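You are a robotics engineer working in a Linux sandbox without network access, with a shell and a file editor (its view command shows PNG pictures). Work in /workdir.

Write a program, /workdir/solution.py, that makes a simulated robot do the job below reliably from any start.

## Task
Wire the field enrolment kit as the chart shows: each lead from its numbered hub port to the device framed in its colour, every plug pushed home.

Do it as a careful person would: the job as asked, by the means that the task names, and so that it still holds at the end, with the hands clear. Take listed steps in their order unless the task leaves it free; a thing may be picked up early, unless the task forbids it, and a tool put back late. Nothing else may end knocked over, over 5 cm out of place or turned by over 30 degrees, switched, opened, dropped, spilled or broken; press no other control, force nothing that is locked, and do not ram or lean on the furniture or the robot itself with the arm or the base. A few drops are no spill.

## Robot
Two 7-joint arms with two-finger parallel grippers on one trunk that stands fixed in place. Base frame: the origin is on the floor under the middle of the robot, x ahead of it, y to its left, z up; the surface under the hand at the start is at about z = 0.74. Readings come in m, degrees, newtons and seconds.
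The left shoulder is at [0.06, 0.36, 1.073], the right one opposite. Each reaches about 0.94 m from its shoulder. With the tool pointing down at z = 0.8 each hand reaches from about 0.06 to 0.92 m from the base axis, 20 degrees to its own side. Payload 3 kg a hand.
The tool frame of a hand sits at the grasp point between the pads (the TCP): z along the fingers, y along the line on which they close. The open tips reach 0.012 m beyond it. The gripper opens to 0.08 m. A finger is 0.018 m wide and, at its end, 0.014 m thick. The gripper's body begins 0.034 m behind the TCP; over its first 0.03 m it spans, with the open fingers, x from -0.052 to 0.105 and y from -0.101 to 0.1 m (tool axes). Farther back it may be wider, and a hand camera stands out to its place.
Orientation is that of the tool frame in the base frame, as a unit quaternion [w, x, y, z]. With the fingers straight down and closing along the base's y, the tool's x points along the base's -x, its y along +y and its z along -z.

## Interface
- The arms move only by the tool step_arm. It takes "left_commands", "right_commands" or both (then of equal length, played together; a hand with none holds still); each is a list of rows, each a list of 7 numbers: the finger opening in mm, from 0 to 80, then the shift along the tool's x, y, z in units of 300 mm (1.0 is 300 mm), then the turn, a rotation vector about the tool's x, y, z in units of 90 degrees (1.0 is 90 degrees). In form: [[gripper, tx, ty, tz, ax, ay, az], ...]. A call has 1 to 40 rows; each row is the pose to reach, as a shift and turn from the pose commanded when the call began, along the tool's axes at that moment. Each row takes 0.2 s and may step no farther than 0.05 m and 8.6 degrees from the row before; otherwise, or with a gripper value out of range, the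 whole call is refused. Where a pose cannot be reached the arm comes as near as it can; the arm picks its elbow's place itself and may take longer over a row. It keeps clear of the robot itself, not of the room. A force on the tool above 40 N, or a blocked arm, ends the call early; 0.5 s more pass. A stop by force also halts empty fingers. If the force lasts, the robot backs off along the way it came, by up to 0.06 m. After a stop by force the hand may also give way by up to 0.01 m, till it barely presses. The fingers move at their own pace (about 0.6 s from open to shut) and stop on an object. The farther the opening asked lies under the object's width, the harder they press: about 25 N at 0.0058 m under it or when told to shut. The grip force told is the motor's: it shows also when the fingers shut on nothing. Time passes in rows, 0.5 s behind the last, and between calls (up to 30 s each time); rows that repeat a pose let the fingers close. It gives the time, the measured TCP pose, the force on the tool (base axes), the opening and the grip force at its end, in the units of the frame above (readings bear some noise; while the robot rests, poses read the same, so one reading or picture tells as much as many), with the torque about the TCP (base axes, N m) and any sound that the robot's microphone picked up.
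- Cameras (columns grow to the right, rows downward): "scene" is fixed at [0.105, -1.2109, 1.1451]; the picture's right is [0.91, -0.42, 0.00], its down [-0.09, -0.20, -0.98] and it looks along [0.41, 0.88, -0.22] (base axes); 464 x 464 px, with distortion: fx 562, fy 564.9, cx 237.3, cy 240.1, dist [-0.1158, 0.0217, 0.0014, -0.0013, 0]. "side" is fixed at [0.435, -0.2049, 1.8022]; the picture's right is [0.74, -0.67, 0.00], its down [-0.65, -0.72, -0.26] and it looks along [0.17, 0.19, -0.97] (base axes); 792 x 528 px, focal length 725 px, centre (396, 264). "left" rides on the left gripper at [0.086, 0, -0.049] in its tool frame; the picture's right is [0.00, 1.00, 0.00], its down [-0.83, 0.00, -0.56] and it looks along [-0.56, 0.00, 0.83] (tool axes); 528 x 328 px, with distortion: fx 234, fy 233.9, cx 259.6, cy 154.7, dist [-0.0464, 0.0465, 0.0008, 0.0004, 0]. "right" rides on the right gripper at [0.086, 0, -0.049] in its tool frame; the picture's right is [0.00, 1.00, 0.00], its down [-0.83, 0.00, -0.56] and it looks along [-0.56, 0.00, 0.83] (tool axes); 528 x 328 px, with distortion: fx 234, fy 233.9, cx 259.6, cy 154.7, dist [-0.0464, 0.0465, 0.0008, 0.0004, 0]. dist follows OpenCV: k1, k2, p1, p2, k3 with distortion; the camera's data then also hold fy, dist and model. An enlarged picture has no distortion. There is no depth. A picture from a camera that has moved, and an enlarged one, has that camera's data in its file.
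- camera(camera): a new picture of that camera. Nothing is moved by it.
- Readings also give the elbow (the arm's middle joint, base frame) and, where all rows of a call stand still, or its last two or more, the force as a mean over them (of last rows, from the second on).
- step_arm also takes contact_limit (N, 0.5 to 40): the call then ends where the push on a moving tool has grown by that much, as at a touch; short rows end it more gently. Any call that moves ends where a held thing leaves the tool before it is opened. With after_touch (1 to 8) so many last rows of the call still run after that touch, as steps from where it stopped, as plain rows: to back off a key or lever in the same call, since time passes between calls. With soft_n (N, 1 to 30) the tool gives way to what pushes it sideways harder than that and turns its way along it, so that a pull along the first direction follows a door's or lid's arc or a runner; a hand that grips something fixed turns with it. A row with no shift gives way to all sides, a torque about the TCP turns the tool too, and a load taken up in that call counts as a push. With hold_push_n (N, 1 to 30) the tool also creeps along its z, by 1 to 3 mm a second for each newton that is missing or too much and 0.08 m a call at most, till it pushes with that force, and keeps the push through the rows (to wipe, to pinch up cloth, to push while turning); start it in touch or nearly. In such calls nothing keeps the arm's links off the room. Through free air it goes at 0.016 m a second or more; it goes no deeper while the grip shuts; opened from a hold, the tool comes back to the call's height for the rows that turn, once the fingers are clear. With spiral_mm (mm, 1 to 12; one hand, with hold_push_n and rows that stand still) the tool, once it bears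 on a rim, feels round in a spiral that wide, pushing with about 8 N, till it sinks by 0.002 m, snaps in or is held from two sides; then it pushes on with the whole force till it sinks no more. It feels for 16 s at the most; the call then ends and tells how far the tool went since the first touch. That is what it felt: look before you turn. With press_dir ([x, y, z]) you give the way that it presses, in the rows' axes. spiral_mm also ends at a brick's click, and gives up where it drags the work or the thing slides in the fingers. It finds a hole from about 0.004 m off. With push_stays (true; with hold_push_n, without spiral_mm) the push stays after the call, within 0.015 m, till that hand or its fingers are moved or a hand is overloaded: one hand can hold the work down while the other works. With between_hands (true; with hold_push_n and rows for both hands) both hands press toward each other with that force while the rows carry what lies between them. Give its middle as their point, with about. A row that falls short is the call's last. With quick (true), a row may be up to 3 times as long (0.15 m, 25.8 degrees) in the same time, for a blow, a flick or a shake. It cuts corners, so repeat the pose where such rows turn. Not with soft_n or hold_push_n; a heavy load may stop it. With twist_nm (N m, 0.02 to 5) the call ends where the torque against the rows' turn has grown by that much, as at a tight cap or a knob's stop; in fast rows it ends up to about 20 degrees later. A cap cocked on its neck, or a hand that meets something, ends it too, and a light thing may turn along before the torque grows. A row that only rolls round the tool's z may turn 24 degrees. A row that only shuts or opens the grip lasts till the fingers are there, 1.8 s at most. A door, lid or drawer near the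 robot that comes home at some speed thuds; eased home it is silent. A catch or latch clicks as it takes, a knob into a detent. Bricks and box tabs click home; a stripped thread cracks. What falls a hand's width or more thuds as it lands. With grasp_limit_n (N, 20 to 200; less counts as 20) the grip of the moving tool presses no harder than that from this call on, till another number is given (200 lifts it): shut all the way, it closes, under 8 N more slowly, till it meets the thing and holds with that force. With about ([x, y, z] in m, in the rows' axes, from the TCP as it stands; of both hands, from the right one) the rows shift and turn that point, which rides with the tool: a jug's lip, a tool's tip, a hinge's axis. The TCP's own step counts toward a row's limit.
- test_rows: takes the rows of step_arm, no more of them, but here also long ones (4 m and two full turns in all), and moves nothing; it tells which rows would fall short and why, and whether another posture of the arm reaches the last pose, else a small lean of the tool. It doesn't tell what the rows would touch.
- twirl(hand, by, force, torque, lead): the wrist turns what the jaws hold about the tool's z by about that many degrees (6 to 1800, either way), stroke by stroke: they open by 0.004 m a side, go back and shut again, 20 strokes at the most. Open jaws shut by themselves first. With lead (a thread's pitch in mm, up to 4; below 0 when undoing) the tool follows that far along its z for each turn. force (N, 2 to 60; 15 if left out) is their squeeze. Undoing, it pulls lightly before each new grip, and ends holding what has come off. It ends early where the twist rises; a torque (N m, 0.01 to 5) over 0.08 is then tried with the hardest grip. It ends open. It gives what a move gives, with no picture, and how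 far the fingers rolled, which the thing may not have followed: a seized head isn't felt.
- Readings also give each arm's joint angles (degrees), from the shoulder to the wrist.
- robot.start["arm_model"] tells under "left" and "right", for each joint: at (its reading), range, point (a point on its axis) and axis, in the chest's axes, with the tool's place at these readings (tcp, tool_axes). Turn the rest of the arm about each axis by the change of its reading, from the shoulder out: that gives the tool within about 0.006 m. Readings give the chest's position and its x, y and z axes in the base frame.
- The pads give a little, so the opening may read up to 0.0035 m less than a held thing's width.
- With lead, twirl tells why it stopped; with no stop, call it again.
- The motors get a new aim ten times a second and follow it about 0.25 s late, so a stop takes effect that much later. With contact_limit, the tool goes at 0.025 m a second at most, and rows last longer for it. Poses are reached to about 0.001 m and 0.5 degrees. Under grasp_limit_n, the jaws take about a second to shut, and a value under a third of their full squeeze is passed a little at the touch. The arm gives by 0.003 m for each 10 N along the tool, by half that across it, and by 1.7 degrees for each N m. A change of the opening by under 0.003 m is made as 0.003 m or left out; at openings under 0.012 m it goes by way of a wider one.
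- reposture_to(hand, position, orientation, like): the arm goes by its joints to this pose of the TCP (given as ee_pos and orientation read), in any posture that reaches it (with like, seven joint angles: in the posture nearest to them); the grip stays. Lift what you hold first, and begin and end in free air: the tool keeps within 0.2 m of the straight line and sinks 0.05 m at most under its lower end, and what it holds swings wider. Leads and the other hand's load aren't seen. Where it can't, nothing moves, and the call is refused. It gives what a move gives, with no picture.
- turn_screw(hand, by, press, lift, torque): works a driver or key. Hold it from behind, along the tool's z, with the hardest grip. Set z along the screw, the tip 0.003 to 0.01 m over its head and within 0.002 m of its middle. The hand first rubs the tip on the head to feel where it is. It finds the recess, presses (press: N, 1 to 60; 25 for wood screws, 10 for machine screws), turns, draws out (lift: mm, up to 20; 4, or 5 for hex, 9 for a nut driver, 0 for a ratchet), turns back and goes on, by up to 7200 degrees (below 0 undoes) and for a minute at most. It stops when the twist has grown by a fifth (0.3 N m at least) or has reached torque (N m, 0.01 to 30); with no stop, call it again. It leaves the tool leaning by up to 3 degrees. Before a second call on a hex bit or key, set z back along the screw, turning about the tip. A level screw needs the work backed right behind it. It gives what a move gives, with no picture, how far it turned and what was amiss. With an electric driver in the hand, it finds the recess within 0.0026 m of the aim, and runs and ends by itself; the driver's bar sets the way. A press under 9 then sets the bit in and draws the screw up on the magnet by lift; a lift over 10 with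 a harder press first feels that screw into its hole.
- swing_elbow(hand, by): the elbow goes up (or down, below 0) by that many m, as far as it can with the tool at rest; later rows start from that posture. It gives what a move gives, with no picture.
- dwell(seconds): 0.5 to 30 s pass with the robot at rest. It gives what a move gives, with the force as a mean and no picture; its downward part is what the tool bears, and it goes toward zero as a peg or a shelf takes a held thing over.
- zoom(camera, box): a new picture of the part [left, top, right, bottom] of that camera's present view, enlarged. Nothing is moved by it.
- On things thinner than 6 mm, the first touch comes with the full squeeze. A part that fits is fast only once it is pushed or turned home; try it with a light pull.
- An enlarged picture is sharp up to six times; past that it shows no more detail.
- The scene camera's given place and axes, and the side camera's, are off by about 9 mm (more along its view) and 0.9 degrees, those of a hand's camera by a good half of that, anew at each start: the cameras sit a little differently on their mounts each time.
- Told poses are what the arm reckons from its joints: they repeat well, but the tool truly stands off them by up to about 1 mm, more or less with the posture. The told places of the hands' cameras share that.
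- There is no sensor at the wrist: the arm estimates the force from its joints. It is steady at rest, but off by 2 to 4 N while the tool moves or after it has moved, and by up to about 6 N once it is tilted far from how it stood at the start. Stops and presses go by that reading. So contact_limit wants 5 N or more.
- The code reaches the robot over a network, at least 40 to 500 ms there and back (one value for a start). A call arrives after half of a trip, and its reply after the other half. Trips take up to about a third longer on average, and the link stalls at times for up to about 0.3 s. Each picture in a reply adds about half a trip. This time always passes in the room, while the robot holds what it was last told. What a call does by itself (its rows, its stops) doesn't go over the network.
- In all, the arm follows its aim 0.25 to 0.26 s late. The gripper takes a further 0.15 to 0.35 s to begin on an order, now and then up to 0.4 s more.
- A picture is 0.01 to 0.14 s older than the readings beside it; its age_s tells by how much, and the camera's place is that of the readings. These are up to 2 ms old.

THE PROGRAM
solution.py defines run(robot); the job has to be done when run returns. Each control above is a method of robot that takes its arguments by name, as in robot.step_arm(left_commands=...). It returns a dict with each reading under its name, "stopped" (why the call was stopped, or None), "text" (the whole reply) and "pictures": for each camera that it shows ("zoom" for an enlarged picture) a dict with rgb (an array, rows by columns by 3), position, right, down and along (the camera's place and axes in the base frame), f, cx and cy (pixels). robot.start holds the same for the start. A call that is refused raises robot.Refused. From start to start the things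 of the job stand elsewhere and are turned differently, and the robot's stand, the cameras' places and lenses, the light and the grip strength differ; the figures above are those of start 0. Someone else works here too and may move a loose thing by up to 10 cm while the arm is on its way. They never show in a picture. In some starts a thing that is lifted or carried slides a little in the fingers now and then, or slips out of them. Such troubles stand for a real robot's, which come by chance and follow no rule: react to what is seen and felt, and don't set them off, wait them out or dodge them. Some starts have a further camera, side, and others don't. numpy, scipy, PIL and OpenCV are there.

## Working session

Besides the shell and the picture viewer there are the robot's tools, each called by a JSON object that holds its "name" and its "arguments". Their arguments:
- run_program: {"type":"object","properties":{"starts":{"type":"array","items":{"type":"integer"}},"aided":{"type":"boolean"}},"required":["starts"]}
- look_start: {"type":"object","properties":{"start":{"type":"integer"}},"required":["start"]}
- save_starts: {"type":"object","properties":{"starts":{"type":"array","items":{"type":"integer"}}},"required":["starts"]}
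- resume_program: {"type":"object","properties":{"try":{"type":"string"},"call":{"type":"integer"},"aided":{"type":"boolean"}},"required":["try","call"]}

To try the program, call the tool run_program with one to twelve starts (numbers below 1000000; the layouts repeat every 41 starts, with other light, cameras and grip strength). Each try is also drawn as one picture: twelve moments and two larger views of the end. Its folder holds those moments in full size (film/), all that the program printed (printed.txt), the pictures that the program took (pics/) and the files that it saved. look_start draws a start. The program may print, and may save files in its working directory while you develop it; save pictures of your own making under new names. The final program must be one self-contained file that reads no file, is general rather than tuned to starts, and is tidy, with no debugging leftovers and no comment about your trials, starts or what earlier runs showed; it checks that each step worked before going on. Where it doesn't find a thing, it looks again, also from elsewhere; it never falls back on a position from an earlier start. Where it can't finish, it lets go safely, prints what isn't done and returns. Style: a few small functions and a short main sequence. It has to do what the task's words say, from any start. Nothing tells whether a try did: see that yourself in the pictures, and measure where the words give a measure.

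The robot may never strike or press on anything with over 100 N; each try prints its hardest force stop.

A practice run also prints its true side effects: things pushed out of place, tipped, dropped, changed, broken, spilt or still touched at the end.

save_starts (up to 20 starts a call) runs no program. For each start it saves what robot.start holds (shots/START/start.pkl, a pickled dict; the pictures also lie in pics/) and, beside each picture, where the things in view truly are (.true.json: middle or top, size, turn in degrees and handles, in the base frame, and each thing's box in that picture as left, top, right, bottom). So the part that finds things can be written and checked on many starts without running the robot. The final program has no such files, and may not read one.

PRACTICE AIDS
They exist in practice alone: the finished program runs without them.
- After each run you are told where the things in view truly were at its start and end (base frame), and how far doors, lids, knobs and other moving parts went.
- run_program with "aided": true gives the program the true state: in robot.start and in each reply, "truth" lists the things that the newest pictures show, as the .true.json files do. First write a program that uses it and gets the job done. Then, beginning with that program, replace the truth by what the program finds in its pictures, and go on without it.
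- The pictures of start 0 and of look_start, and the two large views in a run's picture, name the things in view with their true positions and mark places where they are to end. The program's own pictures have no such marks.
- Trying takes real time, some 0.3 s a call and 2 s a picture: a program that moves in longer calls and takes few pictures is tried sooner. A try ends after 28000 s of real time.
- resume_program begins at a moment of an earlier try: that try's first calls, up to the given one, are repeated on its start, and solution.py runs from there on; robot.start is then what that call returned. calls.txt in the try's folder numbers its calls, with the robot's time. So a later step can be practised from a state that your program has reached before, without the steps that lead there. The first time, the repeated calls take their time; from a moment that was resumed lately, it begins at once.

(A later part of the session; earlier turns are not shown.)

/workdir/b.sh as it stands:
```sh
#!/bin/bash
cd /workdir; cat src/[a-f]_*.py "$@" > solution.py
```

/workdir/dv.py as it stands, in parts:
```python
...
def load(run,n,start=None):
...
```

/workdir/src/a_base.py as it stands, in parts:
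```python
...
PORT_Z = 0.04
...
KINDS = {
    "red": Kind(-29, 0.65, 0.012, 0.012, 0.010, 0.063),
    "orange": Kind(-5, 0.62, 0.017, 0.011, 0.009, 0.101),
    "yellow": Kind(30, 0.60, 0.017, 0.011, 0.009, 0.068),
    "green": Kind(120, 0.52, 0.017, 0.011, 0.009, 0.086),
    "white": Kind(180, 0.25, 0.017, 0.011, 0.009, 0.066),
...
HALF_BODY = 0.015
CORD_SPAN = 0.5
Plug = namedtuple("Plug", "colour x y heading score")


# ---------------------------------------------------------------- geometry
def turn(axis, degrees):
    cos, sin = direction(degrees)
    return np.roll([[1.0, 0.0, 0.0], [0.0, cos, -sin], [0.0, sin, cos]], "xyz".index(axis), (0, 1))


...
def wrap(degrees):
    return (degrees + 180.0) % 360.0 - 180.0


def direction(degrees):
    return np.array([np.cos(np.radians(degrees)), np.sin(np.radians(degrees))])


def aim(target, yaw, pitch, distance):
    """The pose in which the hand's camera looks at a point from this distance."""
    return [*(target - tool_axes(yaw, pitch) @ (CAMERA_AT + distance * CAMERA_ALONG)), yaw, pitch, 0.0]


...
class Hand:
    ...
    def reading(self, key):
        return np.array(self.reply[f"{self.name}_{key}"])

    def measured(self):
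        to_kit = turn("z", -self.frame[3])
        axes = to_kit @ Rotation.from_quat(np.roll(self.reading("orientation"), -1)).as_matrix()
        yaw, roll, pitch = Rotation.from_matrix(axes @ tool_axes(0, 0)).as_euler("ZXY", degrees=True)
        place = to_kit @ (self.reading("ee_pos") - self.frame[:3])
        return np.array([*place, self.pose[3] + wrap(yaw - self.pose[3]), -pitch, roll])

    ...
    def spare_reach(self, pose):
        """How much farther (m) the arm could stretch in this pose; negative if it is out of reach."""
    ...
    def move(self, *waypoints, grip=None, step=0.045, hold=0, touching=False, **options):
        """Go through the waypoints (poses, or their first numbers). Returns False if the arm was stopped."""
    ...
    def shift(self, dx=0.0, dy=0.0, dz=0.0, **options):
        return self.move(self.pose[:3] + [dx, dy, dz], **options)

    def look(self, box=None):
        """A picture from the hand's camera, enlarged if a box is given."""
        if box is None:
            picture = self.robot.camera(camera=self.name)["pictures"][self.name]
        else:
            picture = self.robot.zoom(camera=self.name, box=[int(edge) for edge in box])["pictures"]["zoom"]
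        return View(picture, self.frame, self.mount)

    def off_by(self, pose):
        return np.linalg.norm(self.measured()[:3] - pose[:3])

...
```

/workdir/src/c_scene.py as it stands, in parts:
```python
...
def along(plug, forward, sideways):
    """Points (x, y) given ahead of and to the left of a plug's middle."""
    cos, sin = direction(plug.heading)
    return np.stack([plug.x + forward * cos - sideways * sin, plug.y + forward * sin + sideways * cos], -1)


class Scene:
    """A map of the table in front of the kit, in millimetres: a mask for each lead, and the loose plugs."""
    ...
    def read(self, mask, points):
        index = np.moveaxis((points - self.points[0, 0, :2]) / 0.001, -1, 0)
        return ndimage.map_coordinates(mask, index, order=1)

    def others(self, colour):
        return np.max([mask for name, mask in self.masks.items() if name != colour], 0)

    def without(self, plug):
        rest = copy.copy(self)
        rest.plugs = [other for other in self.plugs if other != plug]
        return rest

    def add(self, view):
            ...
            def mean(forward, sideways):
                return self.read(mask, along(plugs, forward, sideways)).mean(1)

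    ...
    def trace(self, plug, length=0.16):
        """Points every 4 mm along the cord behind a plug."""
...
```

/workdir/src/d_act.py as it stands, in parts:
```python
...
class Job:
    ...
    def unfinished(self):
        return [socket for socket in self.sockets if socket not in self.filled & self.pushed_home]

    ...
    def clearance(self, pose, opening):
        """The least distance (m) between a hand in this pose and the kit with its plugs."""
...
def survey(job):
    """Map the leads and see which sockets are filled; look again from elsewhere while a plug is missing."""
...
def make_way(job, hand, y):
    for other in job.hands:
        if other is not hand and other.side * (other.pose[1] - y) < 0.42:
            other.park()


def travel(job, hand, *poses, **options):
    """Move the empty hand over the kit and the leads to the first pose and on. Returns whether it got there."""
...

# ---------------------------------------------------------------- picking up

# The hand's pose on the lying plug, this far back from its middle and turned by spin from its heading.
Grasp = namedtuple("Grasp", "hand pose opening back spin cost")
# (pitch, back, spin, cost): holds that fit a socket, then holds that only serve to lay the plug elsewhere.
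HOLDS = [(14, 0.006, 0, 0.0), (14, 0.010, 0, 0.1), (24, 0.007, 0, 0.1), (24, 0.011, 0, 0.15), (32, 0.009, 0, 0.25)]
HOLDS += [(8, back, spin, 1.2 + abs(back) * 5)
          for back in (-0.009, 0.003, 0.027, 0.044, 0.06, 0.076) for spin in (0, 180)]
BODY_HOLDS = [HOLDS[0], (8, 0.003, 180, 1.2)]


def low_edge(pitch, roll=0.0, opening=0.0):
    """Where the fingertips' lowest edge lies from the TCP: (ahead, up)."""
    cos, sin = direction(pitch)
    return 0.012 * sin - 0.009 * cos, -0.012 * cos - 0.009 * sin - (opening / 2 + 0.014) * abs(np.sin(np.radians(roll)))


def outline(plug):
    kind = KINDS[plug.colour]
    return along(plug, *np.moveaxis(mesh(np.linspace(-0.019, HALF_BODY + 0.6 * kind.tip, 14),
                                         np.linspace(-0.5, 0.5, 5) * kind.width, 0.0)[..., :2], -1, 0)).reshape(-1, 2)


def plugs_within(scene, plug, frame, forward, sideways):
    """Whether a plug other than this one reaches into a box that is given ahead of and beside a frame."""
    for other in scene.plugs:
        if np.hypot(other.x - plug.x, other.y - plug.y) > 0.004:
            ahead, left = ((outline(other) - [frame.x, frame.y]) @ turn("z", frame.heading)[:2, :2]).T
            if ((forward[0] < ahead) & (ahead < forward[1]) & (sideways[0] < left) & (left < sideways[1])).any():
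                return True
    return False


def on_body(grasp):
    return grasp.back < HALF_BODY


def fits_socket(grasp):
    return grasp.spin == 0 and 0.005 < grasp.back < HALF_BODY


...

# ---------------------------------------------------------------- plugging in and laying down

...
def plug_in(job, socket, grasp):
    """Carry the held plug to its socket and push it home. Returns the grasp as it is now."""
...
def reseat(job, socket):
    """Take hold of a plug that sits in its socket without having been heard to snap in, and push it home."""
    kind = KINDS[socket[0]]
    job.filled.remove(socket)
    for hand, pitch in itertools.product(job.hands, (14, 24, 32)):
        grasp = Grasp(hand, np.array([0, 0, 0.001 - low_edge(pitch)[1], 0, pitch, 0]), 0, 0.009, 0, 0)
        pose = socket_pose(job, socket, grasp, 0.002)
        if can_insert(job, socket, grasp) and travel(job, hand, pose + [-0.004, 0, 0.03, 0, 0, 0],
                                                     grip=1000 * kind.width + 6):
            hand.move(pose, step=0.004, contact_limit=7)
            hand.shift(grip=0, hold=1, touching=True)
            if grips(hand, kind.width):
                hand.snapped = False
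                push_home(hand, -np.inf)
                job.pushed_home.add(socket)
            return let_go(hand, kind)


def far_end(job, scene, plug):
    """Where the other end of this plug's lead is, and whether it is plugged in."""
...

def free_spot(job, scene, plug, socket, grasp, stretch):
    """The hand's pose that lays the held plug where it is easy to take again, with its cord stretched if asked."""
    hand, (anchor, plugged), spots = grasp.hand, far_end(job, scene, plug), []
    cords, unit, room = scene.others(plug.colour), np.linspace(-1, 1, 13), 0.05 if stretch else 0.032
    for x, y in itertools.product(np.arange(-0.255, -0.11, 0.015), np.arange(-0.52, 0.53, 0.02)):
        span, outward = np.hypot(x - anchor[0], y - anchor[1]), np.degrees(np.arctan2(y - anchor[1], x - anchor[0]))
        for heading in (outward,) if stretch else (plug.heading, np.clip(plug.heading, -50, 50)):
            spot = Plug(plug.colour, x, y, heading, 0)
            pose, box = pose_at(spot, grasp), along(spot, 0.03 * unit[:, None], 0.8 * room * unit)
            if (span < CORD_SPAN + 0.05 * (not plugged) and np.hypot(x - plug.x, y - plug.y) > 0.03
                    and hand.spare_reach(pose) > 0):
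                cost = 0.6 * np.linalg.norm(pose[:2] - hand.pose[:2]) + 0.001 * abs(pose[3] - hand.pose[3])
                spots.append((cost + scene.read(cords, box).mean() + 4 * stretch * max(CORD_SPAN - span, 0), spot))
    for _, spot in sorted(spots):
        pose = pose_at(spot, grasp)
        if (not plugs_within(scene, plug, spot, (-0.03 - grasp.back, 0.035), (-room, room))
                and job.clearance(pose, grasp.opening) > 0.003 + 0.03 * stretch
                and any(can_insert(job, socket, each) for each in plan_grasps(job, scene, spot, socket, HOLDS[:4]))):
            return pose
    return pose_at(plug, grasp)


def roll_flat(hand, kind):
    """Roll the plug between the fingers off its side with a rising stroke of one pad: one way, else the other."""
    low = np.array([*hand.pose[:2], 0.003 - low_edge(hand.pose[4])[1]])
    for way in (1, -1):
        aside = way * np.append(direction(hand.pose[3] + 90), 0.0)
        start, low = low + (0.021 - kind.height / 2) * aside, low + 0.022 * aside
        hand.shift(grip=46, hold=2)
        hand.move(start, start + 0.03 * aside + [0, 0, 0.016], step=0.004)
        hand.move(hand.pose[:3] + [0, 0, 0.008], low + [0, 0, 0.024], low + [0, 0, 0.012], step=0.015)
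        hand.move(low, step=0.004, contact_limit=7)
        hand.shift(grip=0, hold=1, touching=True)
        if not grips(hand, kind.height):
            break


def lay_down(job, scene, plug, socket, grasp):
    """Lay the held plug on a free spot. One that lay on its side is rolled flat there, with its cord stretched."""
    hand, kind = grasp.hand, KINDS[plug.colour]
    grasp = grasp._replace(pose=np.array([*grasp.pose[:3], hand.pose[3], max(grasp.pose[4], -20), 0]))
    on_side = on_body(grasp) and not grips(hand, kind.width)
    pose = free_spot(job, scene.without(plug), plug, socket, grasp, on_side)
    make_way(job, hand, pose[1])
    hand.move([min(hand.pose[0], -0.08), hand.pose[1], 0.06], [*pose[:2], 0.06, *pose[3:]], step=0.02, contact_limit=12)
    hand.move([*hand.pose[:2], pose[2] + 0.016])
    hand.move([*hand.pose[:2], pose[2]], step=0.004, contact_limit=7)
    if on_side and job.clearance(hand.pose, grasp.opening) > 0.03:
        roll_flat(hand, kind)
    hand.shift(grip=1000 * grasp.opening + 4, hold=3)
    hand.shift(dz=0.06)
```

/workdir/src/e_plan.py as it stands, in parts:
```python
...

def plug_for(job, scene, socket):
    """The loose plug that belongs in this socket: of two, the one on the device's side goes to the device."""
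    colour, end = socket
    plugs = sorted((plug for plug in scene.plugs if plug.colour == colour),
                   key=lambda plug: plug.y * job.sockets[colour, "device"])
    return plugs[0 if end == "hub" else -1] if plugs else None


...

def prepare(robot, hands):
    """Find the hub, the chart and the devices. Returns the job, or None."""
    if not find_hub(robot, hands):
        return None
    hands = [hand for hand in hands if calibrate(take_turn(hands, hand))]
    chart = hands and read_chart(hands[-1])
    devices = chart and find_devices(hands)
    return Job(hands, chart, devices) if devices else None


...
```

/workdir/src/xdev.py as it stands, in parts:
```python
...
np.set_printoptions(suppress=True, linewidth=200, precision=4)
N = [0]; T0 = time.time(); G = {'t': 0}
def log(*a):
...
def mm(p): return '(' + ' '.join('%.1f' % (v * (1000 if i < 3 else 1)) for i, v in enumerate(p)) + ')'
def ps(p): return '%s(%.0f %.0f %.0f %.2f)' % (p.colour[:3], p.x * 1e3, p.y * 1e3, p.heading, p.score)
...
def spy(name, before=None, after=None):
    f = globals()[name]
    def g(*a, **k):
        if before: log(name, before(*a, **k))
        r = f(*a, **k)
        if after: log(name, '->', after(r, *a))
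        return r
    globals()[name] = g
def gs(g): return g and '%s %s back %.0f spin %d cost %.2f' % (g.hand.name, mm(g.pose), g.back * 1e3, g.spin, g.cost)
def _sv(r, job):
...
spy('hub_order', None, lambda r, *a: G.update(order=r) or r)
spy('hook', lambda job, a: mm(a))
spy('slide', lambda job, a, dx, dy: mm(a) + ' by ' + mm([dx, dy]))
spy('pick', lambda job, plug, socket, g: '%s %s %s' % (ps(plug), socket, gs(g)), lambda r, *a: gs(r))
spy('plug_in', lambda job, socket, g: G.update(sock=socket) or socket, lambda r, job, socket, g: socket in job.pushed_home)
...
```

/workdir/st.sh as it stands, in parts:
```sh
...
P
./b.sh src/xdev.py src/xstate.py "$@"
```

View /workdir/v/m.png

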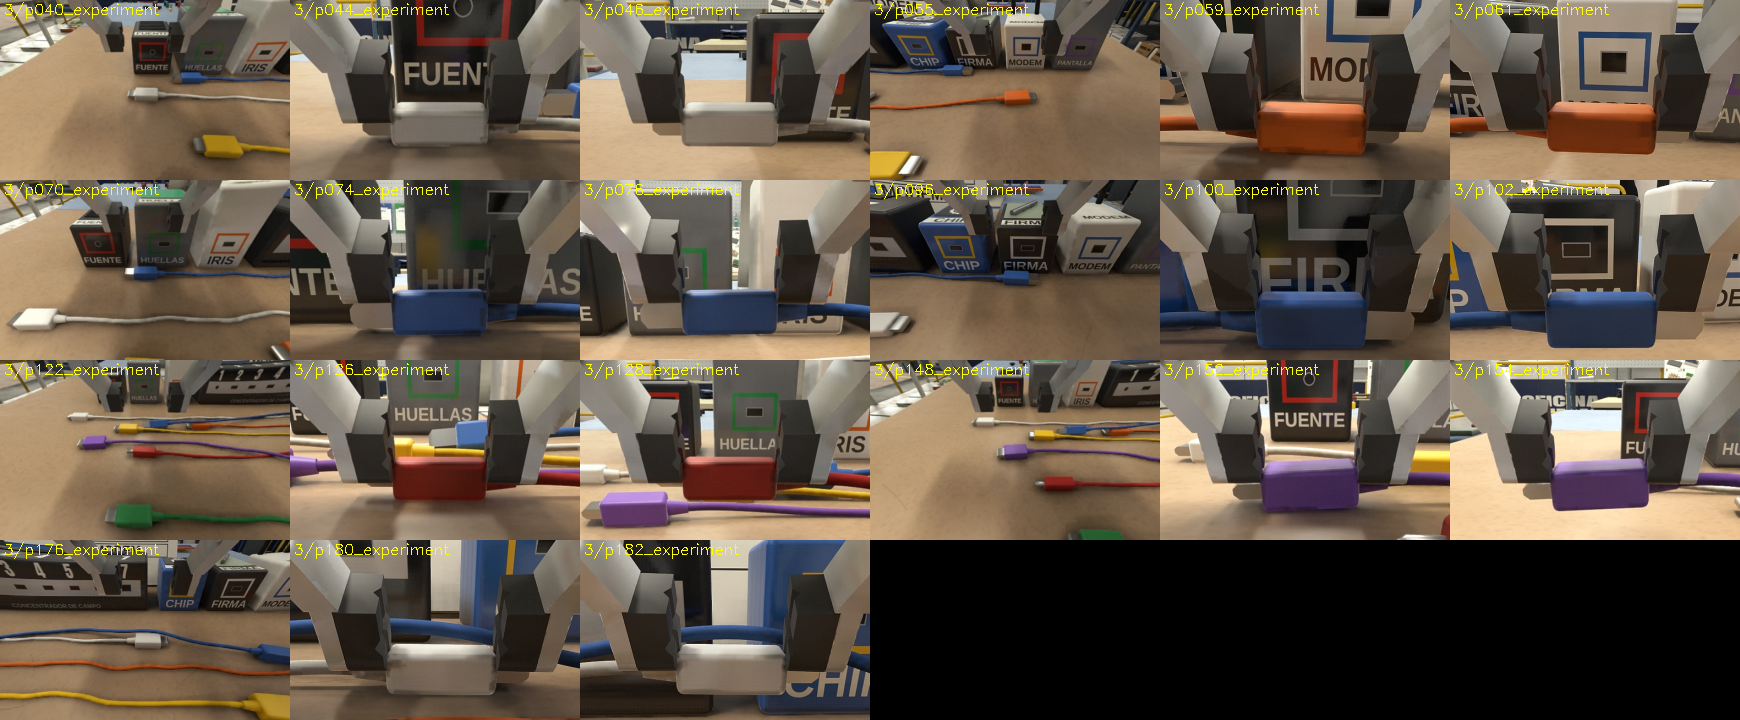

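```bash
cd /workdir && cp -r src src_v3 && python3 - <<'E'
s=open('src/d_act.py').read()
a=s.index('# ---------------------------------------------------------------- picking up')
b=s.index('# ---------------------------------------------------------------- plugging in and laying down')
new='''# ---------------------------------------------------------------- picking up

# A hold: the hand's pitch, its place back from and to the left of a plug's middle, and its spin from the plug's heading.
Hold = namedtuple("Hold", "pitch back left spin cost")
Grasp = namedtuple("Grasp", "hand pose opening back left spin cost")
SOCKET_HOLDS = [Hold(pitch, back, 0.0, 0, cost) for pitch, back, cost in
                ((14, 0.006, 0.0), (14, 0.010, 0.1), (24, 0.007, 0.1), (24, 0.011, 0.15), (32, 0.009, 0.25))]
# These only serve to lay a plug elsewhere: a pinch on its two end faces, which gets at a plug right beside
# the kit, and holds from the front or on the cord.
HOLDS = SOCKET_HOLDS + [Hold(pitch, 0.0, -way * offset, 90 * way, cost) for way in (1, -1)
                        for pitch, offset, cost in ((25, 0.0085, 0.9), (32, 0.0102, 1.0), (32, 0.0135, 1.1))]
HOLDS += [Hold(14, back, 0.0, spin, 1.2 + abs(back) * 5)
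          for back in (-0.009, 0.003, 0.044, 0.06, 0.076, 0.092) for spin in (0, 180)]


def on_cord(hold):
    return hold.back > HALF_BODY


def on_ends(hold):
    return abs(hold.spin) == 90


def fits_socket(hold):
    return hold.spin == 0 and 0.005 < hold.back < HALF_BODY


def girth(hold, kind):
    return 2 * HALF_BODY if on_ends(hold) else CORD_WIDTH if on_cord(hold) else kind.width


def low_edge(pitch, roll=0.0, opening=0.0):
    """How far the fingertips' lowest edge lies under the TCP."""
    cos, sin = direction(pitch)
    return 0.012 * cos + 0.009 * sin + (opening / 2 + 0.014) * abs(direction(roll)[1])


def plugs_within(scene, frame, forward, sideways):
    """Whether a plug reaches into a box that is given ahead of and to both sides of a frame."""
    for plug in scene.plugs:
        kind = KINDS[plug.colour]
        outline = along(plug, np.linspace(-0.019, HALF_BODY + 0.6 * kind.tip, 14)[:, None],
                        np.linspace(-0.5, 0.5, 5) * kind.width).reshape(-1, 2)
        ahead, left = ((outline - [frame.x, frame.y]) @ turn("z", frame.heading)[:2, :2]).T
        if ((forward[0] < ahead) & (ahead < forward[1]) & (np.abs(left) < sideways)).any():
            return True
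    return False


def pose_at(spot, grasp):
    """The hand's pose that lays the held plug on a spot."""
    yaw = grasp.pose[3] + wrap(spot.heading + grasp.spin - grasp.pose[3])
    return np.array([*along(spot, -grasp.back, grasp.left), grasp.pose[2], yaw, grasp.pose[4], 0])


def socket_pose(job, socket, grasp, gap=0.0):
    """The hand's pose with the held plug's body this far before its socket."""
    rise = grasp.pose[2] - KINDS[socket[0]].height / 2
    return np.array([-gap - HALF_BODY - grasp.back, job.sockets[socket], PORT_Z + rise, 0, grasp.pose[4], 0])


def can_insert(job, socket, grasp):
    home = socket_pose(job, socket, grasp)
    return (fits_socket(grasp) and home[4] > 5 and grasp.hand.spare_reach(home) > -0.002
            and job.clearance(home, KINDS[socket[0]].width) > 0.001)


def hold_place(scene, plug, hold):
    """The hand's place and yaw for this hold."""
    if not on_cord(hold):
        return Plug(plug.colour, *along(plug, -hold.back, hold.left), plug.heading + hold.spin, 0)
    cord, index = scene.trace(plug), round((hold.back - 0.024) / 0.004)
    ahead = cord[index - 2] - cord[index + 2]
    return Plug(plug.colour, *cord[index], np.degrees(np.arctan2(ahead[1], ahead[0])) + hold.spin, 0)


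def plan_hold(scene, cords, plug, hold):
    """The hand's place, its opening, the fingertips' height and the cost of the other cords there; or None."""
    kind, place, pads = KINDS[plug.colour], hold_place(scene, plug, hold), np.linspace(-0.007, 0.013, 10)[:, None]
    opening = girth(hold, kind) + (0.007 if on_ends(hold) else 0.005)
    reach, across = opening / 2 + 0.0145, np.linspace(-1, 1, 31)
    if plugs_within(scene.without(plug), place, pads[[0, -1], 0], reach):
        return None
    if on_ends(hold):
        over = scene.read(cords, along(plug, reach * across[:, None], 0.3 * kind.width * across)).mean()
        return place, opening, kind.height - 0.0058 - 0.6 * (abs(hold.left) - 0.0095), 20 * over
    under = scene.read(cords, along(place, pads, reach * across)).mean()
    over = scene.read(cords, along(place, pads, 0.3 * girth(hold, kind) * across)).mean()
    if on_cord(hold):
        return place, opening, 0.0005, 12 * under + 8 * over
    return place, opening, 0.004 if under > 0.02 else 0.001, 2 * under + 8 * over


def plan_grasps(job, scene, plug, socket, holds=HOLDS):
    """The ways to take this plug for this socket, the best first."""
    cords, grasps = scene.others(plug.colour), []
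    for hold in holds:
        plan = plan_hold(scene, cords, plug, hold)
        for hand, lean in itertools.product(job.hands, (0, 4) if fits_socket(hold) else (0,)) if plan else ():
            place, opening, height, crowding = plan
            yaw = wrap(place.heading + 45 * hand.side) - 45 * hand.side
            roll = -lean * np.sign(direction(yaw)[1])
            pose = np.array([place.x, place.y, height + low_edge(hold.pitch, roll, opening), yaw, hold.pitch, roll])
            if hand.spare_reach(pose) > 0 and job.clearance(pose, opening) > (0.001 if on_ends(hold) else 0.003):
                grasp = Grasp(hand, pose, opening, *hold[1:])
                spare = min(hand.spare_reach(socket_pose(job, socket, grasp)), hand.spare_reach(pose))
                tried = job.attempts[socket].count((hand, hold.back, hold.spin))
                relay = fits_socket(grasp) and not can_insert(job, socket, grasp)
                cost = hold.cost + crowding + 0.01 * lean + 0.35 * tried + 0.9 * relay - 0.3 * spare
                grasps.append(grasp._replace(cost=cost))
    return sorted(grasps, key=lambda grasp: grasp.cost)


def grips(hand, size, give=0.0017):
    """Whether the shut fingers hold something of this size."""
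    return -give < hand.reading("opening") - size < give - 0.001


def holding(grasp, kind):
    if on_ends(grasp) or on_cord(grasp):
        return grips(grasp.hand, girth(grasp, kind), 0.003)
    return grips(grasp.hand, kind.width) or grips(grasp.hand, kind.height)


def look_closely(job, plug, socket, grasp):
    """Look at the plug from close by. Returns a grasp like this one that fits what is seen now, or None."""
    hand = grasp.hand
    if not travel(job, hand, aim([plug.x, plug.y, 0.005], grasp.pose[3], 14, 0.16), grip=1000 * grasp.opening):
        return None
    scene = Scene((max(plug.x - 0.14, -0.37), min(plug.x + 0.14, -0.002)), (plug.y - 0.14, plug.y + 0.14))
    seen = [each for each in scene.add(hand.look()).plugs
            if each.colour == plug.colour and np.hypot(each.x - plug.x, each.y - plug.y) < 0.02]
    return next((each for plug in seen[:1] for each in plan_grasps(job, scene, plug, socket) if each.hand is hand
                 and each.cost < grasp.cost + 0.8 and abs(each.pose[3] - grasp.pose[3]) < 45), None)


def pick(grasp, kind):
    """Come down on the plug and take it. Returns the grasp as it came out, or None."""
    hand, above = grasp.hand, grasp.pose + [0, 0, 0.016, 0, 0, 0]
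    hand.move(above + [0, 0, 0.035, 0, 0, 0], above, grip=1000 * grasp.opening, hold=1)
    if hand.off_by(above) < 0.003:
        hand.move(grasp.pose, step=0.004, contact_limit=7)
    if hand.off_by(grasp.pose) < (0.011 if on_ends(grasp) else 0.007):
        hand.shift(grip=0, hold=1, touching=True)
        if holding(grasp, kind):
            return grasp._replace(pose=hand.measured())
        hand.shift(grip=1000 * grasp.opening, hold=1)
    hand.shift(dz=0.06)
    return None


'''
s=s[:a]+new+s[b:]
s=s.replace("np.array([0, 0, 0.001 - low_edge(pitch)[1], 0, pitch, 0]), 0, 0.009, 0, 0)","np.array([0, 0, 0.001 + low_edge(pitch), 0, pitch, 0]), 0, 0.009, 0, 0, 0)")
s=s.replace("0.003 - low_edge(hand.pose[4])[1]","0.003 + low_edge(hand.pose[4])")
a=s.index('def free_spot'); b=s.index('def roll_flat')
s=s[:a]+'''def free_spot(job, scene, plug, socket, grasp, stretch):
    """The hand's pose that lays the held plug where it is easy to take again, with its cord stretched if asked."""
    hand, (anchor, plugged), spots = grasp.hand, far_end(job, scene, plug), []
    cords, unit, room = scene.others(plug.colour), np.linspace(-1, 1, 13), 0.05 if stretch else 0.032
    taut = CORD_SPAN if stretch else np.hypot(plug.x - anchor[0], plug.y - anchor[1])
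    for x, y in itertools.product(np.arange(-0.262, -0.11, 0.009), np.arange(-0.51, 0.52, 0.015)):
        span, outward = np.hypot(x - anchor[0], y - anchor[1]), np.degrees(np.arctan2(y - anchor[1], x - anchor[0]))
        if span > CORD_SPAN + 0.1 * (not plugged) or np.hypot(x - plug.x, y - plug.y) < 0.03:
            continue
        for heading in {outward} if stretch else {np.clip(plug.heading, -most, most) for most in (100, 50)}:
            spot = Plug(plug.colour, x, y, heading, 0)
            pose = pose_at(spot, grasp)
            under = scene.read(cords, along(spot, 0.03 * unit[:, None], 0.8 * room * unit)).mean(0)
            cost = (0.6 * np.linalg.norm(pose[:2] - hand.pose[:2]) + 0.002 * abs(wrap(heading - plug.heading))
                    + under.mean() + 3 * under[3:10].mean() + (4 if stretch else 1) * max(taut - span, 0))
            spots.append((cost, spot))
    for _, spot in sorted(spots):
        pose = pose_at(spot, grasp)
        if (hand.spare_reach(pose) > 0 and not plugs_within(scene, spot, (-0.036 - grasp.back, 0.036), room)
                and job.clearance(pose, grasp.opening) > 0.003 + 0.03 * stretch
                and any(can_insert(job, socket, each) for each in plan_grasps(job, scene, spot, socket, HOLDS[:4]))):
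            return pose
    return pose_at(plug, grasp)


'''+s[b:]
a=s.index('    on_side = on_body(grasp)')
s=s[:a]+'''    on_side = not (on_ends(grasp) or on_cord(grasp) or grips(hand, kind.width))
    pose = free_spot(job, scene.without(plug), plug, socket, grasp, on_side)
    make_way(job, hand, pose[1])
    x, y, z = hand.pose[:3]
    high = pose[2] + 0.03
    hand.move([x - 0.002, y, max(z, high - 0.012)], [min(x, -0.08), y, high], [*pose[:2], high, *pose[3:]],
              step=0.02, contact_limit=12)
    hand.move([*hand.pose[:2], pose[2]], step=0.004, contact_limit=7)
    if on_side and job.clearance(hand.pose, grasp.opening) > 0.03:
        roll_flat(hand, kind)
    hand.shift(grip=1000 * grasp.opening + 4, hold=3)
    hand.shift(dz=0.06)
'''
open('src/d_act.py','w').write(s)

s=open('src/a_base.py').read()
s=s.replace("CORD_SPAN = 0.5\n","CORD_SPAN = 0.5\nCORD_WIDTH = 0.005\nMOST_ATTEMPTS = 18\n")
open('src/a_base.py','w').write(s)

s=open('src/e_plan.py').read()
a=s.index('def plug_for'); b=s.index('def prepare')
s=s[:a]+'''def loose_plugs(job, scene):
    """The loose plug for each empty socket: of a lead's two, the one on the device's side goes to the device."""
    plugs = {}
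    for colour in KINDS:
        ends = sorted((plug for plug in scene.plugs if plug.colour == colour),
                      key=lambda plug: plug.y * job.sockets[colour, "device"])
        plugs.update(zip([(colour, end) for end in ("hub", "device") if (colour, end) not in job.filled], ends))
    return plugs


def handle(job, scene, plug, socket, grasp, insert):
    """Take a plug and plug it in if that is asked and the hold allows it; else lay it where it is easier to take."""
    kind, planned = KINDS[plug.colour], grasp
    grasp = look_closely(job, plug, socket, planned)
    job.attempts[socket].append((planned.hand, (grasp or planned).back, (grasp or planned).spin))
    job.pushed_home.discard(socket)
    grasp = grasp and pick(grasp, kind)
    if grasp and insert and grips(grasp.hand, kind.width) and can_insert(job, socket, grasp):
        grasp = plug_in(job, socket, grasp)
    if grasp and socket not in job.pushed_home and grasp.hand.reading("opening") > 0.002:
        lay_down(job, scene, plug, socket, grasp)


def advance(job, scene, socket):
    """One attempt to bring a plug nearer to being home in this socket. Returns whether there was anything to try."""
    if socket in job.filled:
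        job.attempts[socket].append(None)
        reseat(job, socket)
        return True
    plugs = loose_plugs(job, scene)
    if socket not in plugs:
        return False
    below = [other for other, plug in plugs.items()
             if plug.x > -0.07 and abs(plug.y - job.sockets[socket]) < 0.06 and len(job.attempts[other]) < 3]
    beside = [other for other, plug in plugs.items()
              if np.hypot(plug.x - plugs[socket].x, plug.y - plugs[socket].y) < 0.055]
    for each in below + [socket] + beside:
        grasps = plan_grasps(job, scene, plugs[each], each)
        if grasps and len(job.attempts[each]) < MOST_ATTEMPTS:
            handle(job, scene, plugs[each], each, grasps[0], each == socket)
            return True
    return False


def wire(job, order):
    """Plug in the hub ends in this order and then the device ends; a stubborn one waits for the others."""
    sockets = [(colour, "hub") for colour in order]
    sockets += sorted(((colour, "device") for colour in KINDS), key=lambda socket: abs(job.sockets[socket]))
    while True:
        scene = survey(job)
        todo = [socket for socket in sockets if socket in job.unfinished() and len(job.attempts[socket]) < MOST_ATTEMPTS]
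        todo.sort(key=lambda socket: len(job.attempts[socket]) // 6)
        if not any(advance(job, scene, socket) for socket in todo):
            return


'''+s[b:]
open('src/e_plan.py','w').write(s)

s=open('src/xdev.py').read()
s=s.replace("spy('hook', lambda job, a: mm(a))\nspy('slide', lambda job, a, dx, dy: mm(a) + ' by ' + mm([dx, dy]))\n","")
s=s.replace("spy('pick', lambda job, plug, socket, g: '%s %s %s' % (ps(plug), socket, gs(g)), lambda r, *a: gs(r))",
"spy('handle', lambda job, scene, plug, socket, g, ins: '%s %s %s %s' % (ps(plug), socket[1], gs(g), '' if ins else 'ASIDE'))\nspy('look_closely', None, lambda r, *a: gs(r))\nspy('pick', None, lambda r, g, k: 'ok' if r else 'MISS')")
s=s.replace("def gs(g): return g and '%s %s back %.0f spin %d cost %.2f' % (g.hand.name, mm(g.pose), g.back * 1e3, g.spin, g.cost)","def gs(g): return g and '%s %s b%.0f s%d c%.2f' % (g.hand.name[0], mm(g.pose), g.back * 1e3, g.spin, g.cost)")
s=s.replace("""    def g(*a, **k):
        if before:""","""    def g(*a, **k):
        if name == 'survey' and time.time() - T0 > LIMIT: raise a[0].hands[0].robot.Refused('dev time limit')
        if before:""")
s=s.replace("N = [0];","LIMIT = 4200\nN = [0];")
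open('src/xdev.py','w').write(s)
E
grep -n "def without" -A5 src/c_scene.py; ./b.sh; cat > t_cover.py <<'E'
from dv import *
import time
job,sc,views=load('020_start3',34)
for run in ['020_start3','020_start4','020_start10','020_start11','020_start13','020_start16']:
    n=int(sorted(glob.glob('runs/'+run+'/s[0-9]*.pkl'))[0][-7:-4])
    job,sc,views=load(run,n); print(run)
    sc.plugs=[p for c in S.KINDS for p in [e for e in sc.plugs if e.colour==c][:2]]
    for s,p in S.loose_plugs(job,sc).items():
        g=S.plan_grasps(job,sc,p,s)
        if g and S.can_insert(job,s,g[0]): continue
        f=lambda a:(np.array(a)*([1e3,1e3,1e3,1,1,1])).round().astype(int).tolist()
        t=time.time(); spot=None
        if g: g[0].hand.pose=g[0].pose; spot=f(S.free_spot(job,sc.without(p),p,s,g[0],False))
        print('  %s %s %.0f %.0f %.0f'%(*s,p.x*1e3,p.y*1e3,p.heading),g and (g[0].hand.name,f(g[0].pose),g[0].back,g[0].spin,round(g[0].cost,2)),spot,'%.1fs'%(time.time()-t))
E
python3 t_cover.py
```

```text
44:    def without(self, plug):
45-        rest = copy.copy(self)
46-        rest.plugs = [other for other in self.plugs if other != plug]
47-        return rest
48-
49-    def add(self, view):
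020_start3
  orange hub -72 -344 -82 ('right', [-81, -345, 20, 8, 25, 0], 0.0, 90, np.float64(1.56)) [-126, -346, 20, 8, 25, 0] 0.1s
  white hub -50 370 84 ('left', [-58, 371, 20, -6, 25, 0], 0.0, -90, np.float64(0.86)) [-126, 376, 20, -6, 25, 0] 0.2s
  white device -70 -177 -92 ('right', [-79, -177, 20, -2, 25, 0], 0.0, 90, np.float64(0.84)) [-126, -180, 20, -2, 25, 0] 0.1s
  blue hub -14 301 89 ('left', [-25, 301, 22, -1, 32, 0], 0.0, -90, np.float64(4.65)) [-236, 300, 22, -1, 32, 0] 0.1s
  blue device -9 -244 -84 ('right', [-19, -245, 22, 6, 32, 0], 0.0, 90, np.float64(1.12)) [-245, -256, 22, 6, 32, 0] 0.1s
020_start4
  white hub -25 183 87 ('left', [-33, 184, 20, -3, 25, 0], 0.0, -90, np.float64(0.88)) [-261, 105, 20, -3, 25, 0] 0.1s
  white device -7 -363 -88 ('right', [-15, -363, 20, 2, 25, 0], 0.0, 90, np.float64(0.86)) [-153, -360, 20, 2, 25, 0] 0.2s
  blue hub -86 196 87 ('left', [-94, 196, 22, -3, 25, 0], 0.0, -90, np.float64(4.89)) [-216, 240, 22, -3, 25, 0] 0.1s
  blue device -100 -349 -89 ('right', [-109, -349, 22, 1, 25, 0], 0.0, 90, np.float64(2.85)) [-144, -360, 22, 1, 25, 0] 0.1s
020_start10
  red hub -185 -273 -90 ('left', [-185, -270, 18, -90, 14, 0], 0.003, 0, np.float64(1.26)) [-199, -237, 18, -90, 14, 0] 0.1s
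  red device -185 271 90 ('left', [-185, 227, 14, -90, 14, 0], 0.044, 180, np.float64(1.38)) [-281, 281, 14, -130, 14, 0] 0.2s
  orange device -50 351 81 ('left', [-58, 353, 20, -9, 25, 0], 0.0, -90, np.float64(2.28)) [-126, 361, 20, -9, 25, 0] 0.1s
  yellow hub -154 271 90 ('left', [-154, 227, 14, -90, 14, 0], 0.044, 180, np.float64(1.38)) [-118, 256, 14, -90, 14, 0] 0.1s
  yellow device -154 -273 -89 ('right', [-154, -282, 18, 91, 14, 0], -0.009, 180, np.float64(1.26)) [-127, -264, 18, 91, 14, 0] 0.1s
  white hub -15 236 87 ('left', [-25, 236, 20, -3, 32, 0], 0.0, -90, np.float64(0.94)) [-272, 181, 20, -3, 32, 0] 0.1s
  white device -23 -308 -88 ('right', [-32, -308, 20, 2, 25, 0], 0.0, 90, np.float64(0.83)) [-162, -330, 20, 2, 25, 0] 0.1s
  blue hub -95 195 87 ('left', [-104, 195, 22, -3, 25, 0], 0.0, -90, np.float64(4.69)) [-126, 165, 22, -3, 25, 0] 0.1s
020_start11
  orange hub -16 -373 -90 ('left', [-24, -373, 20, 0, 25, 0], 0.0, 90, np.float64(1.81)) [-189, -375, 20, 0, 25, 0] 0.1s
  orange device -22 169 87 ('left', [-30, 170, 20, -3, 25, 0], 0.0, -90, np.float64(2.77)) [-153, 165, 20, -3, 25, 0] 0.1s
  yellow device -33 -196 -83 ('left', [-41, -197, 20, 7, 25, 0], 0.0, 90, np.float64(1.75)) [-198, -256, 20, 7, 25, 0] 0.1s
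  white hub -62 242 90 ('left', [-70, 242, 20, 0, 25, 0], 0.0, -90, np.float64(0.83)) [-144, 240, 20, 0, 25, 0] 0.1s
  blue hub -100 172 85 ('left', [-105, 112, 14, 86, 14, 0], 0.06, 0, np.float64(1.87)) [-141, 120, 14, 85, 14, 0] 0.1s
  blue device -100 -370 -92 ('left', [-108, -369, 22, -2, 25, 0], 0.0, 90, np.float64(4.21)) [-189, -405, 22, -2, 25, 0] 0.1s
020_start13
  orange hub -41 -183 -84 ('left', [-49, -184, 20, 6, 25, 0], 0.0, 90, np.float64(1.48)) [-162, -196, 20, 6, 25, 0] 0.1s
  white hub -23 245 89 ('left', [-31, 245, 20, -1, 25, 0], 0.0, -90, np.float64(0.84)) [-162, 240, 20, -1, 25, 0] 0.1s
  white device -23 -299 -91 ('right', [-31, -299, 20, -1, 25, 0], 0.0, 90, np.float64(0.83)) [-162, -300, 20, -1, 25, 0] 0.1s
  blue hub -73 260 90 ('left', [-81, 260, 22, 0, 25, 0], 0.0, -90, np.float64(5.02)) [-162, 270, 22, 0, 25, 0] 0.1s
  blue device -85 -278 -77 ('right', [-94, -280, 22, 13, 25, 0], 0.0, 90, np.float64(2.02)) [-162, -287, 22, 13, 25, 0] 0.1s
  purple device -244 -190 -83 ('right', [-245, -184, 15, -83, 14, 0], 0.006, 0, np.float64(0.92)) [-236, -234, 15, -83, 14, 0] 0.1s
020_start16
  white hub -55 197 90 ('left', [-63, 197, 20, 0, 25, 0], 0.0, -90, np.float64(0.87)) [-216, 210, 20, 0, 25, 0] 0.1s
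  white device -32 -358 -88 ('right', [-40, -358, 20, 2, 25, 0], 0.0, 90, np.float64(0.84)) [-126, -375, 20, 2, 25, 0] 0.1s
  blue hub -18 367 85 ('left', [-26, 368, 22, -5, 25, 0], 0.0, -90, np.float64(3.18)) [-171, 361, 22, -5, 25, 0] 0.1s
  blue device -16 -179 -82 ('right', [-24, -180, 22, 8, 25, 0], 0.0, 90, np.float64(3.08)) [-198, -106, 22, 8, 25, 0] 0.1s
```

```bash
cd /workdir && python3 - <<'E'
s=open('src/d_act.py').read()
s=s.replace("over = scene.read(cords, along(plug, reach * across[:, None], 0.3 * kind.width * across)).mean()","over = scene.read(cords, along(plug, 0.022 * across[:, None] - 0.011, 0.3 * kind.width * across)).mean()")
open('src/d_act.py','w').write(s)
E
./b.sh; python3 t_cover.py | awk '/start/ || $NF!="" {print}' | sed 's/np.float64//' | cut -c1-120 | awk -F'[()]' '/start/ || $3>1.0'; python3 - <<'E'
from dv import *
job,sc,views=load('020_start3',34)
for y in (0.14,0.2,0.3,-0.25):
  print('y',y)
  for h in (0,20,30,40,50,60,70,80,90,105,120,135,150,165,180):
    row=''
    for x in np.arange(-0.01,-0.125,-0.005):
        p=S.Plug('white',x,y,h*np.sign(y),1); e=S.Scene((-0.3,-0.002),(y-.15,y+.15)); e.plugs=[p]
        ext=max(S.along(p,a,b)[0] for a in (-0.03,0.024) for b in (-0.006,0.006))
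        if ext>0: row+=' '; continue
        g=S.plan_grasps(job,e,p,('white','device'))
        row+='.' if not g else 'S' if S.fits_socket(g[0]) else 'E' if S.on_ends(g[0]) else 'c' if S.on_cord(g[0]) else 'b'
    print('%4d'%h,row)
E
```

```text
020_start3
020_start4
  blue hub -86 196 87 ('left', [-94, 196, 22, -3, 25, 0], 0.0, -90, (1.49)) [-216, 240, 22, -3, 25, 0] 0.1s
  blue device -100 -349 -89 ('right', [-109, -349, 22, 1, 25, 0], 0.0, 90, (1.08)) [-144, -360, 22, 1, 25, 0] 0.1s
020_start10
  blue hub -95 195 87 ('left', [-104, 195, 22, -3, 25, 0], 0.0, -90, (1.34)) [-126, 165, 22, -3, 25, 0] 0.1s
020_start11
  blue hub -100 172 85 ('left', [-108, 173, 22, -5, 25, 0], 0.0, -90, (1.61)) [-144, 181, 22, -5, 25, 0] 0.1s
  blue device -100 -370 -92 ('left', [-108, -369, 22, -2, 25, 0], 0.0, 90, (1.41)) [-189, -405, 22, -2, 25, 0] 0.1s
020_start13
  blue hub -73 260 90 ('left', [-81, 260, 22, 0, 25, 0], 0.0, -90, (1.64)) [-162, 270, 22, 0, 25, 0] 0.1s
  blue device -85 -278 -77 ('right', [-94, -280, 22, 13, 25, 0], 0.0, 90, (1.28)) [-162, -287, 22, 13, 25, 0] 0.1s
020_start16
  blue device -16 -179 -82 ('right', [-24, -180, 22, 8, 25, 0], 0.0, 90, (1.55)) [-198, -106, 22, 8, 25, 0] 0.1s
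y 0.14
   0    SSSSSSSSSSSSSSSSSSSS
  20    cSSSSSSSSSSSSSSSSSSS
  30    ccccSSSSSSSSSSSSSSSS
  40    cccccccSSSSSSSSSSSSS
  50    .cccccEEEESSSSSSSSSS
  60   ...EEEEEEEEEESSSSSSSS
  70  .EEEEEEEEEEEEEEESSSSSS
  80  EEEEEEEEEEEEEEEEESSSSS
  90 EEEEEEEEEEEEEEEEEEESSSS
 105  EEEEEEEEEEEEEEEEEEESSS
 120    ...EEEEEEEEEEEEEESSS
 135     .......EEEEEEEEEESS
 150     ......bbbbbEEEEEEEE
 165      .bbbbbbbbbbbEEEEEE
 180      bbbbbbbbbbbbbbEEEE
y 0.2
   0    SSSSSSSSSSSSSSSSSSSS
  20    cSSSSSSSSSSSSSSSSSSS
  30    ccccSSSSSSSSSSSSSSSS
  40    cccccccSSSSSSSSSSSSS
  50    .cccccEEEESSSSSSSSSS
  60   ....EEEEEEEEESSSSSSSS
  70  ..EEEEEEEEEEEEEESSSSSS
  80  EEEEEEEEEEEEEEEEESSSSS
  90 EEEEEEEEEEEEEEEEEEESSSS
 105  EEEEEEEEEEEEEEEEEEEESS
 120    ...EEEEEEEEEEEEEEEEE
 135     .......EEEEEEEEEEEE
 150     ......bbbbbEEEEEEEE
 165      .bbbbbbbbbbbEEEEEE
 180      bbbbbbbbbbbbbbEEEE
y 0.3
   0    SSSSSSSSSSSSSSSSEEEE
  20    cSSSSSSSSSSSSSEEEEEE
  30    ccccSSSSSSSSSEEEEEEE
  40    cccccccSSSSEEEEEEEEE
  50    .cccccEEEEEEEEEEEEEE
  60   ....EEEEEEEEEEEEEEEEE
  70  .EEEEEEEEEEEEEEEEEEEEE
  80  EEEEEEEEEEEEEEEEEEEEEE
  90 EEEEEEEEEEEEEEEEEEEEEEE
 105  EEEEEEEEEEEEEEEEEEEEEE
 120    ...EEEEEEEEEEEEEEEEE
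 135     .......EEEEEEEEEEEE
 150     ......bbbbEEEEEEEEE
 165      .bbbbbbbbbbbEEEEEE
 180      bbbbbbbbbbbbbbEEEE
y -0.25
   0    SSSSSSSSSSSSSSSSSSSS
  20    cSSSSSSSSSSSSSSSSSSS
  30    ccccSSSSSSSSSSSSSSSS
  40    cccccccSSSSSSSSSSSSS
  50    .cccccEEEESSSSSSSSSS
  60   ....EEEEEEEEESSSSSSSS
  70  ..EEEEEEEEEEEEEESSSSSS
  80  EEEEEEEEEEEEEEEEESSSSS
  90 EEEEEEEEEEEEEEEEEEESSSS
 105  EEEEEEEEEEEEEEEEEEEEEE
 120    ...EEEEEEEEEEEEEEEEE
 135     .......EEEEEEEEEEEE
 150     ......bbbbbEEEEEEEE
 165      bbbbbbbbbbbbEEEEEE
 180      bbbbbbbbbbbbbbEEEE
```

```bash
cd /workdir && ./b.sh src/xdev.py && python3 -c "import solution"
```

```text
(no output)
```

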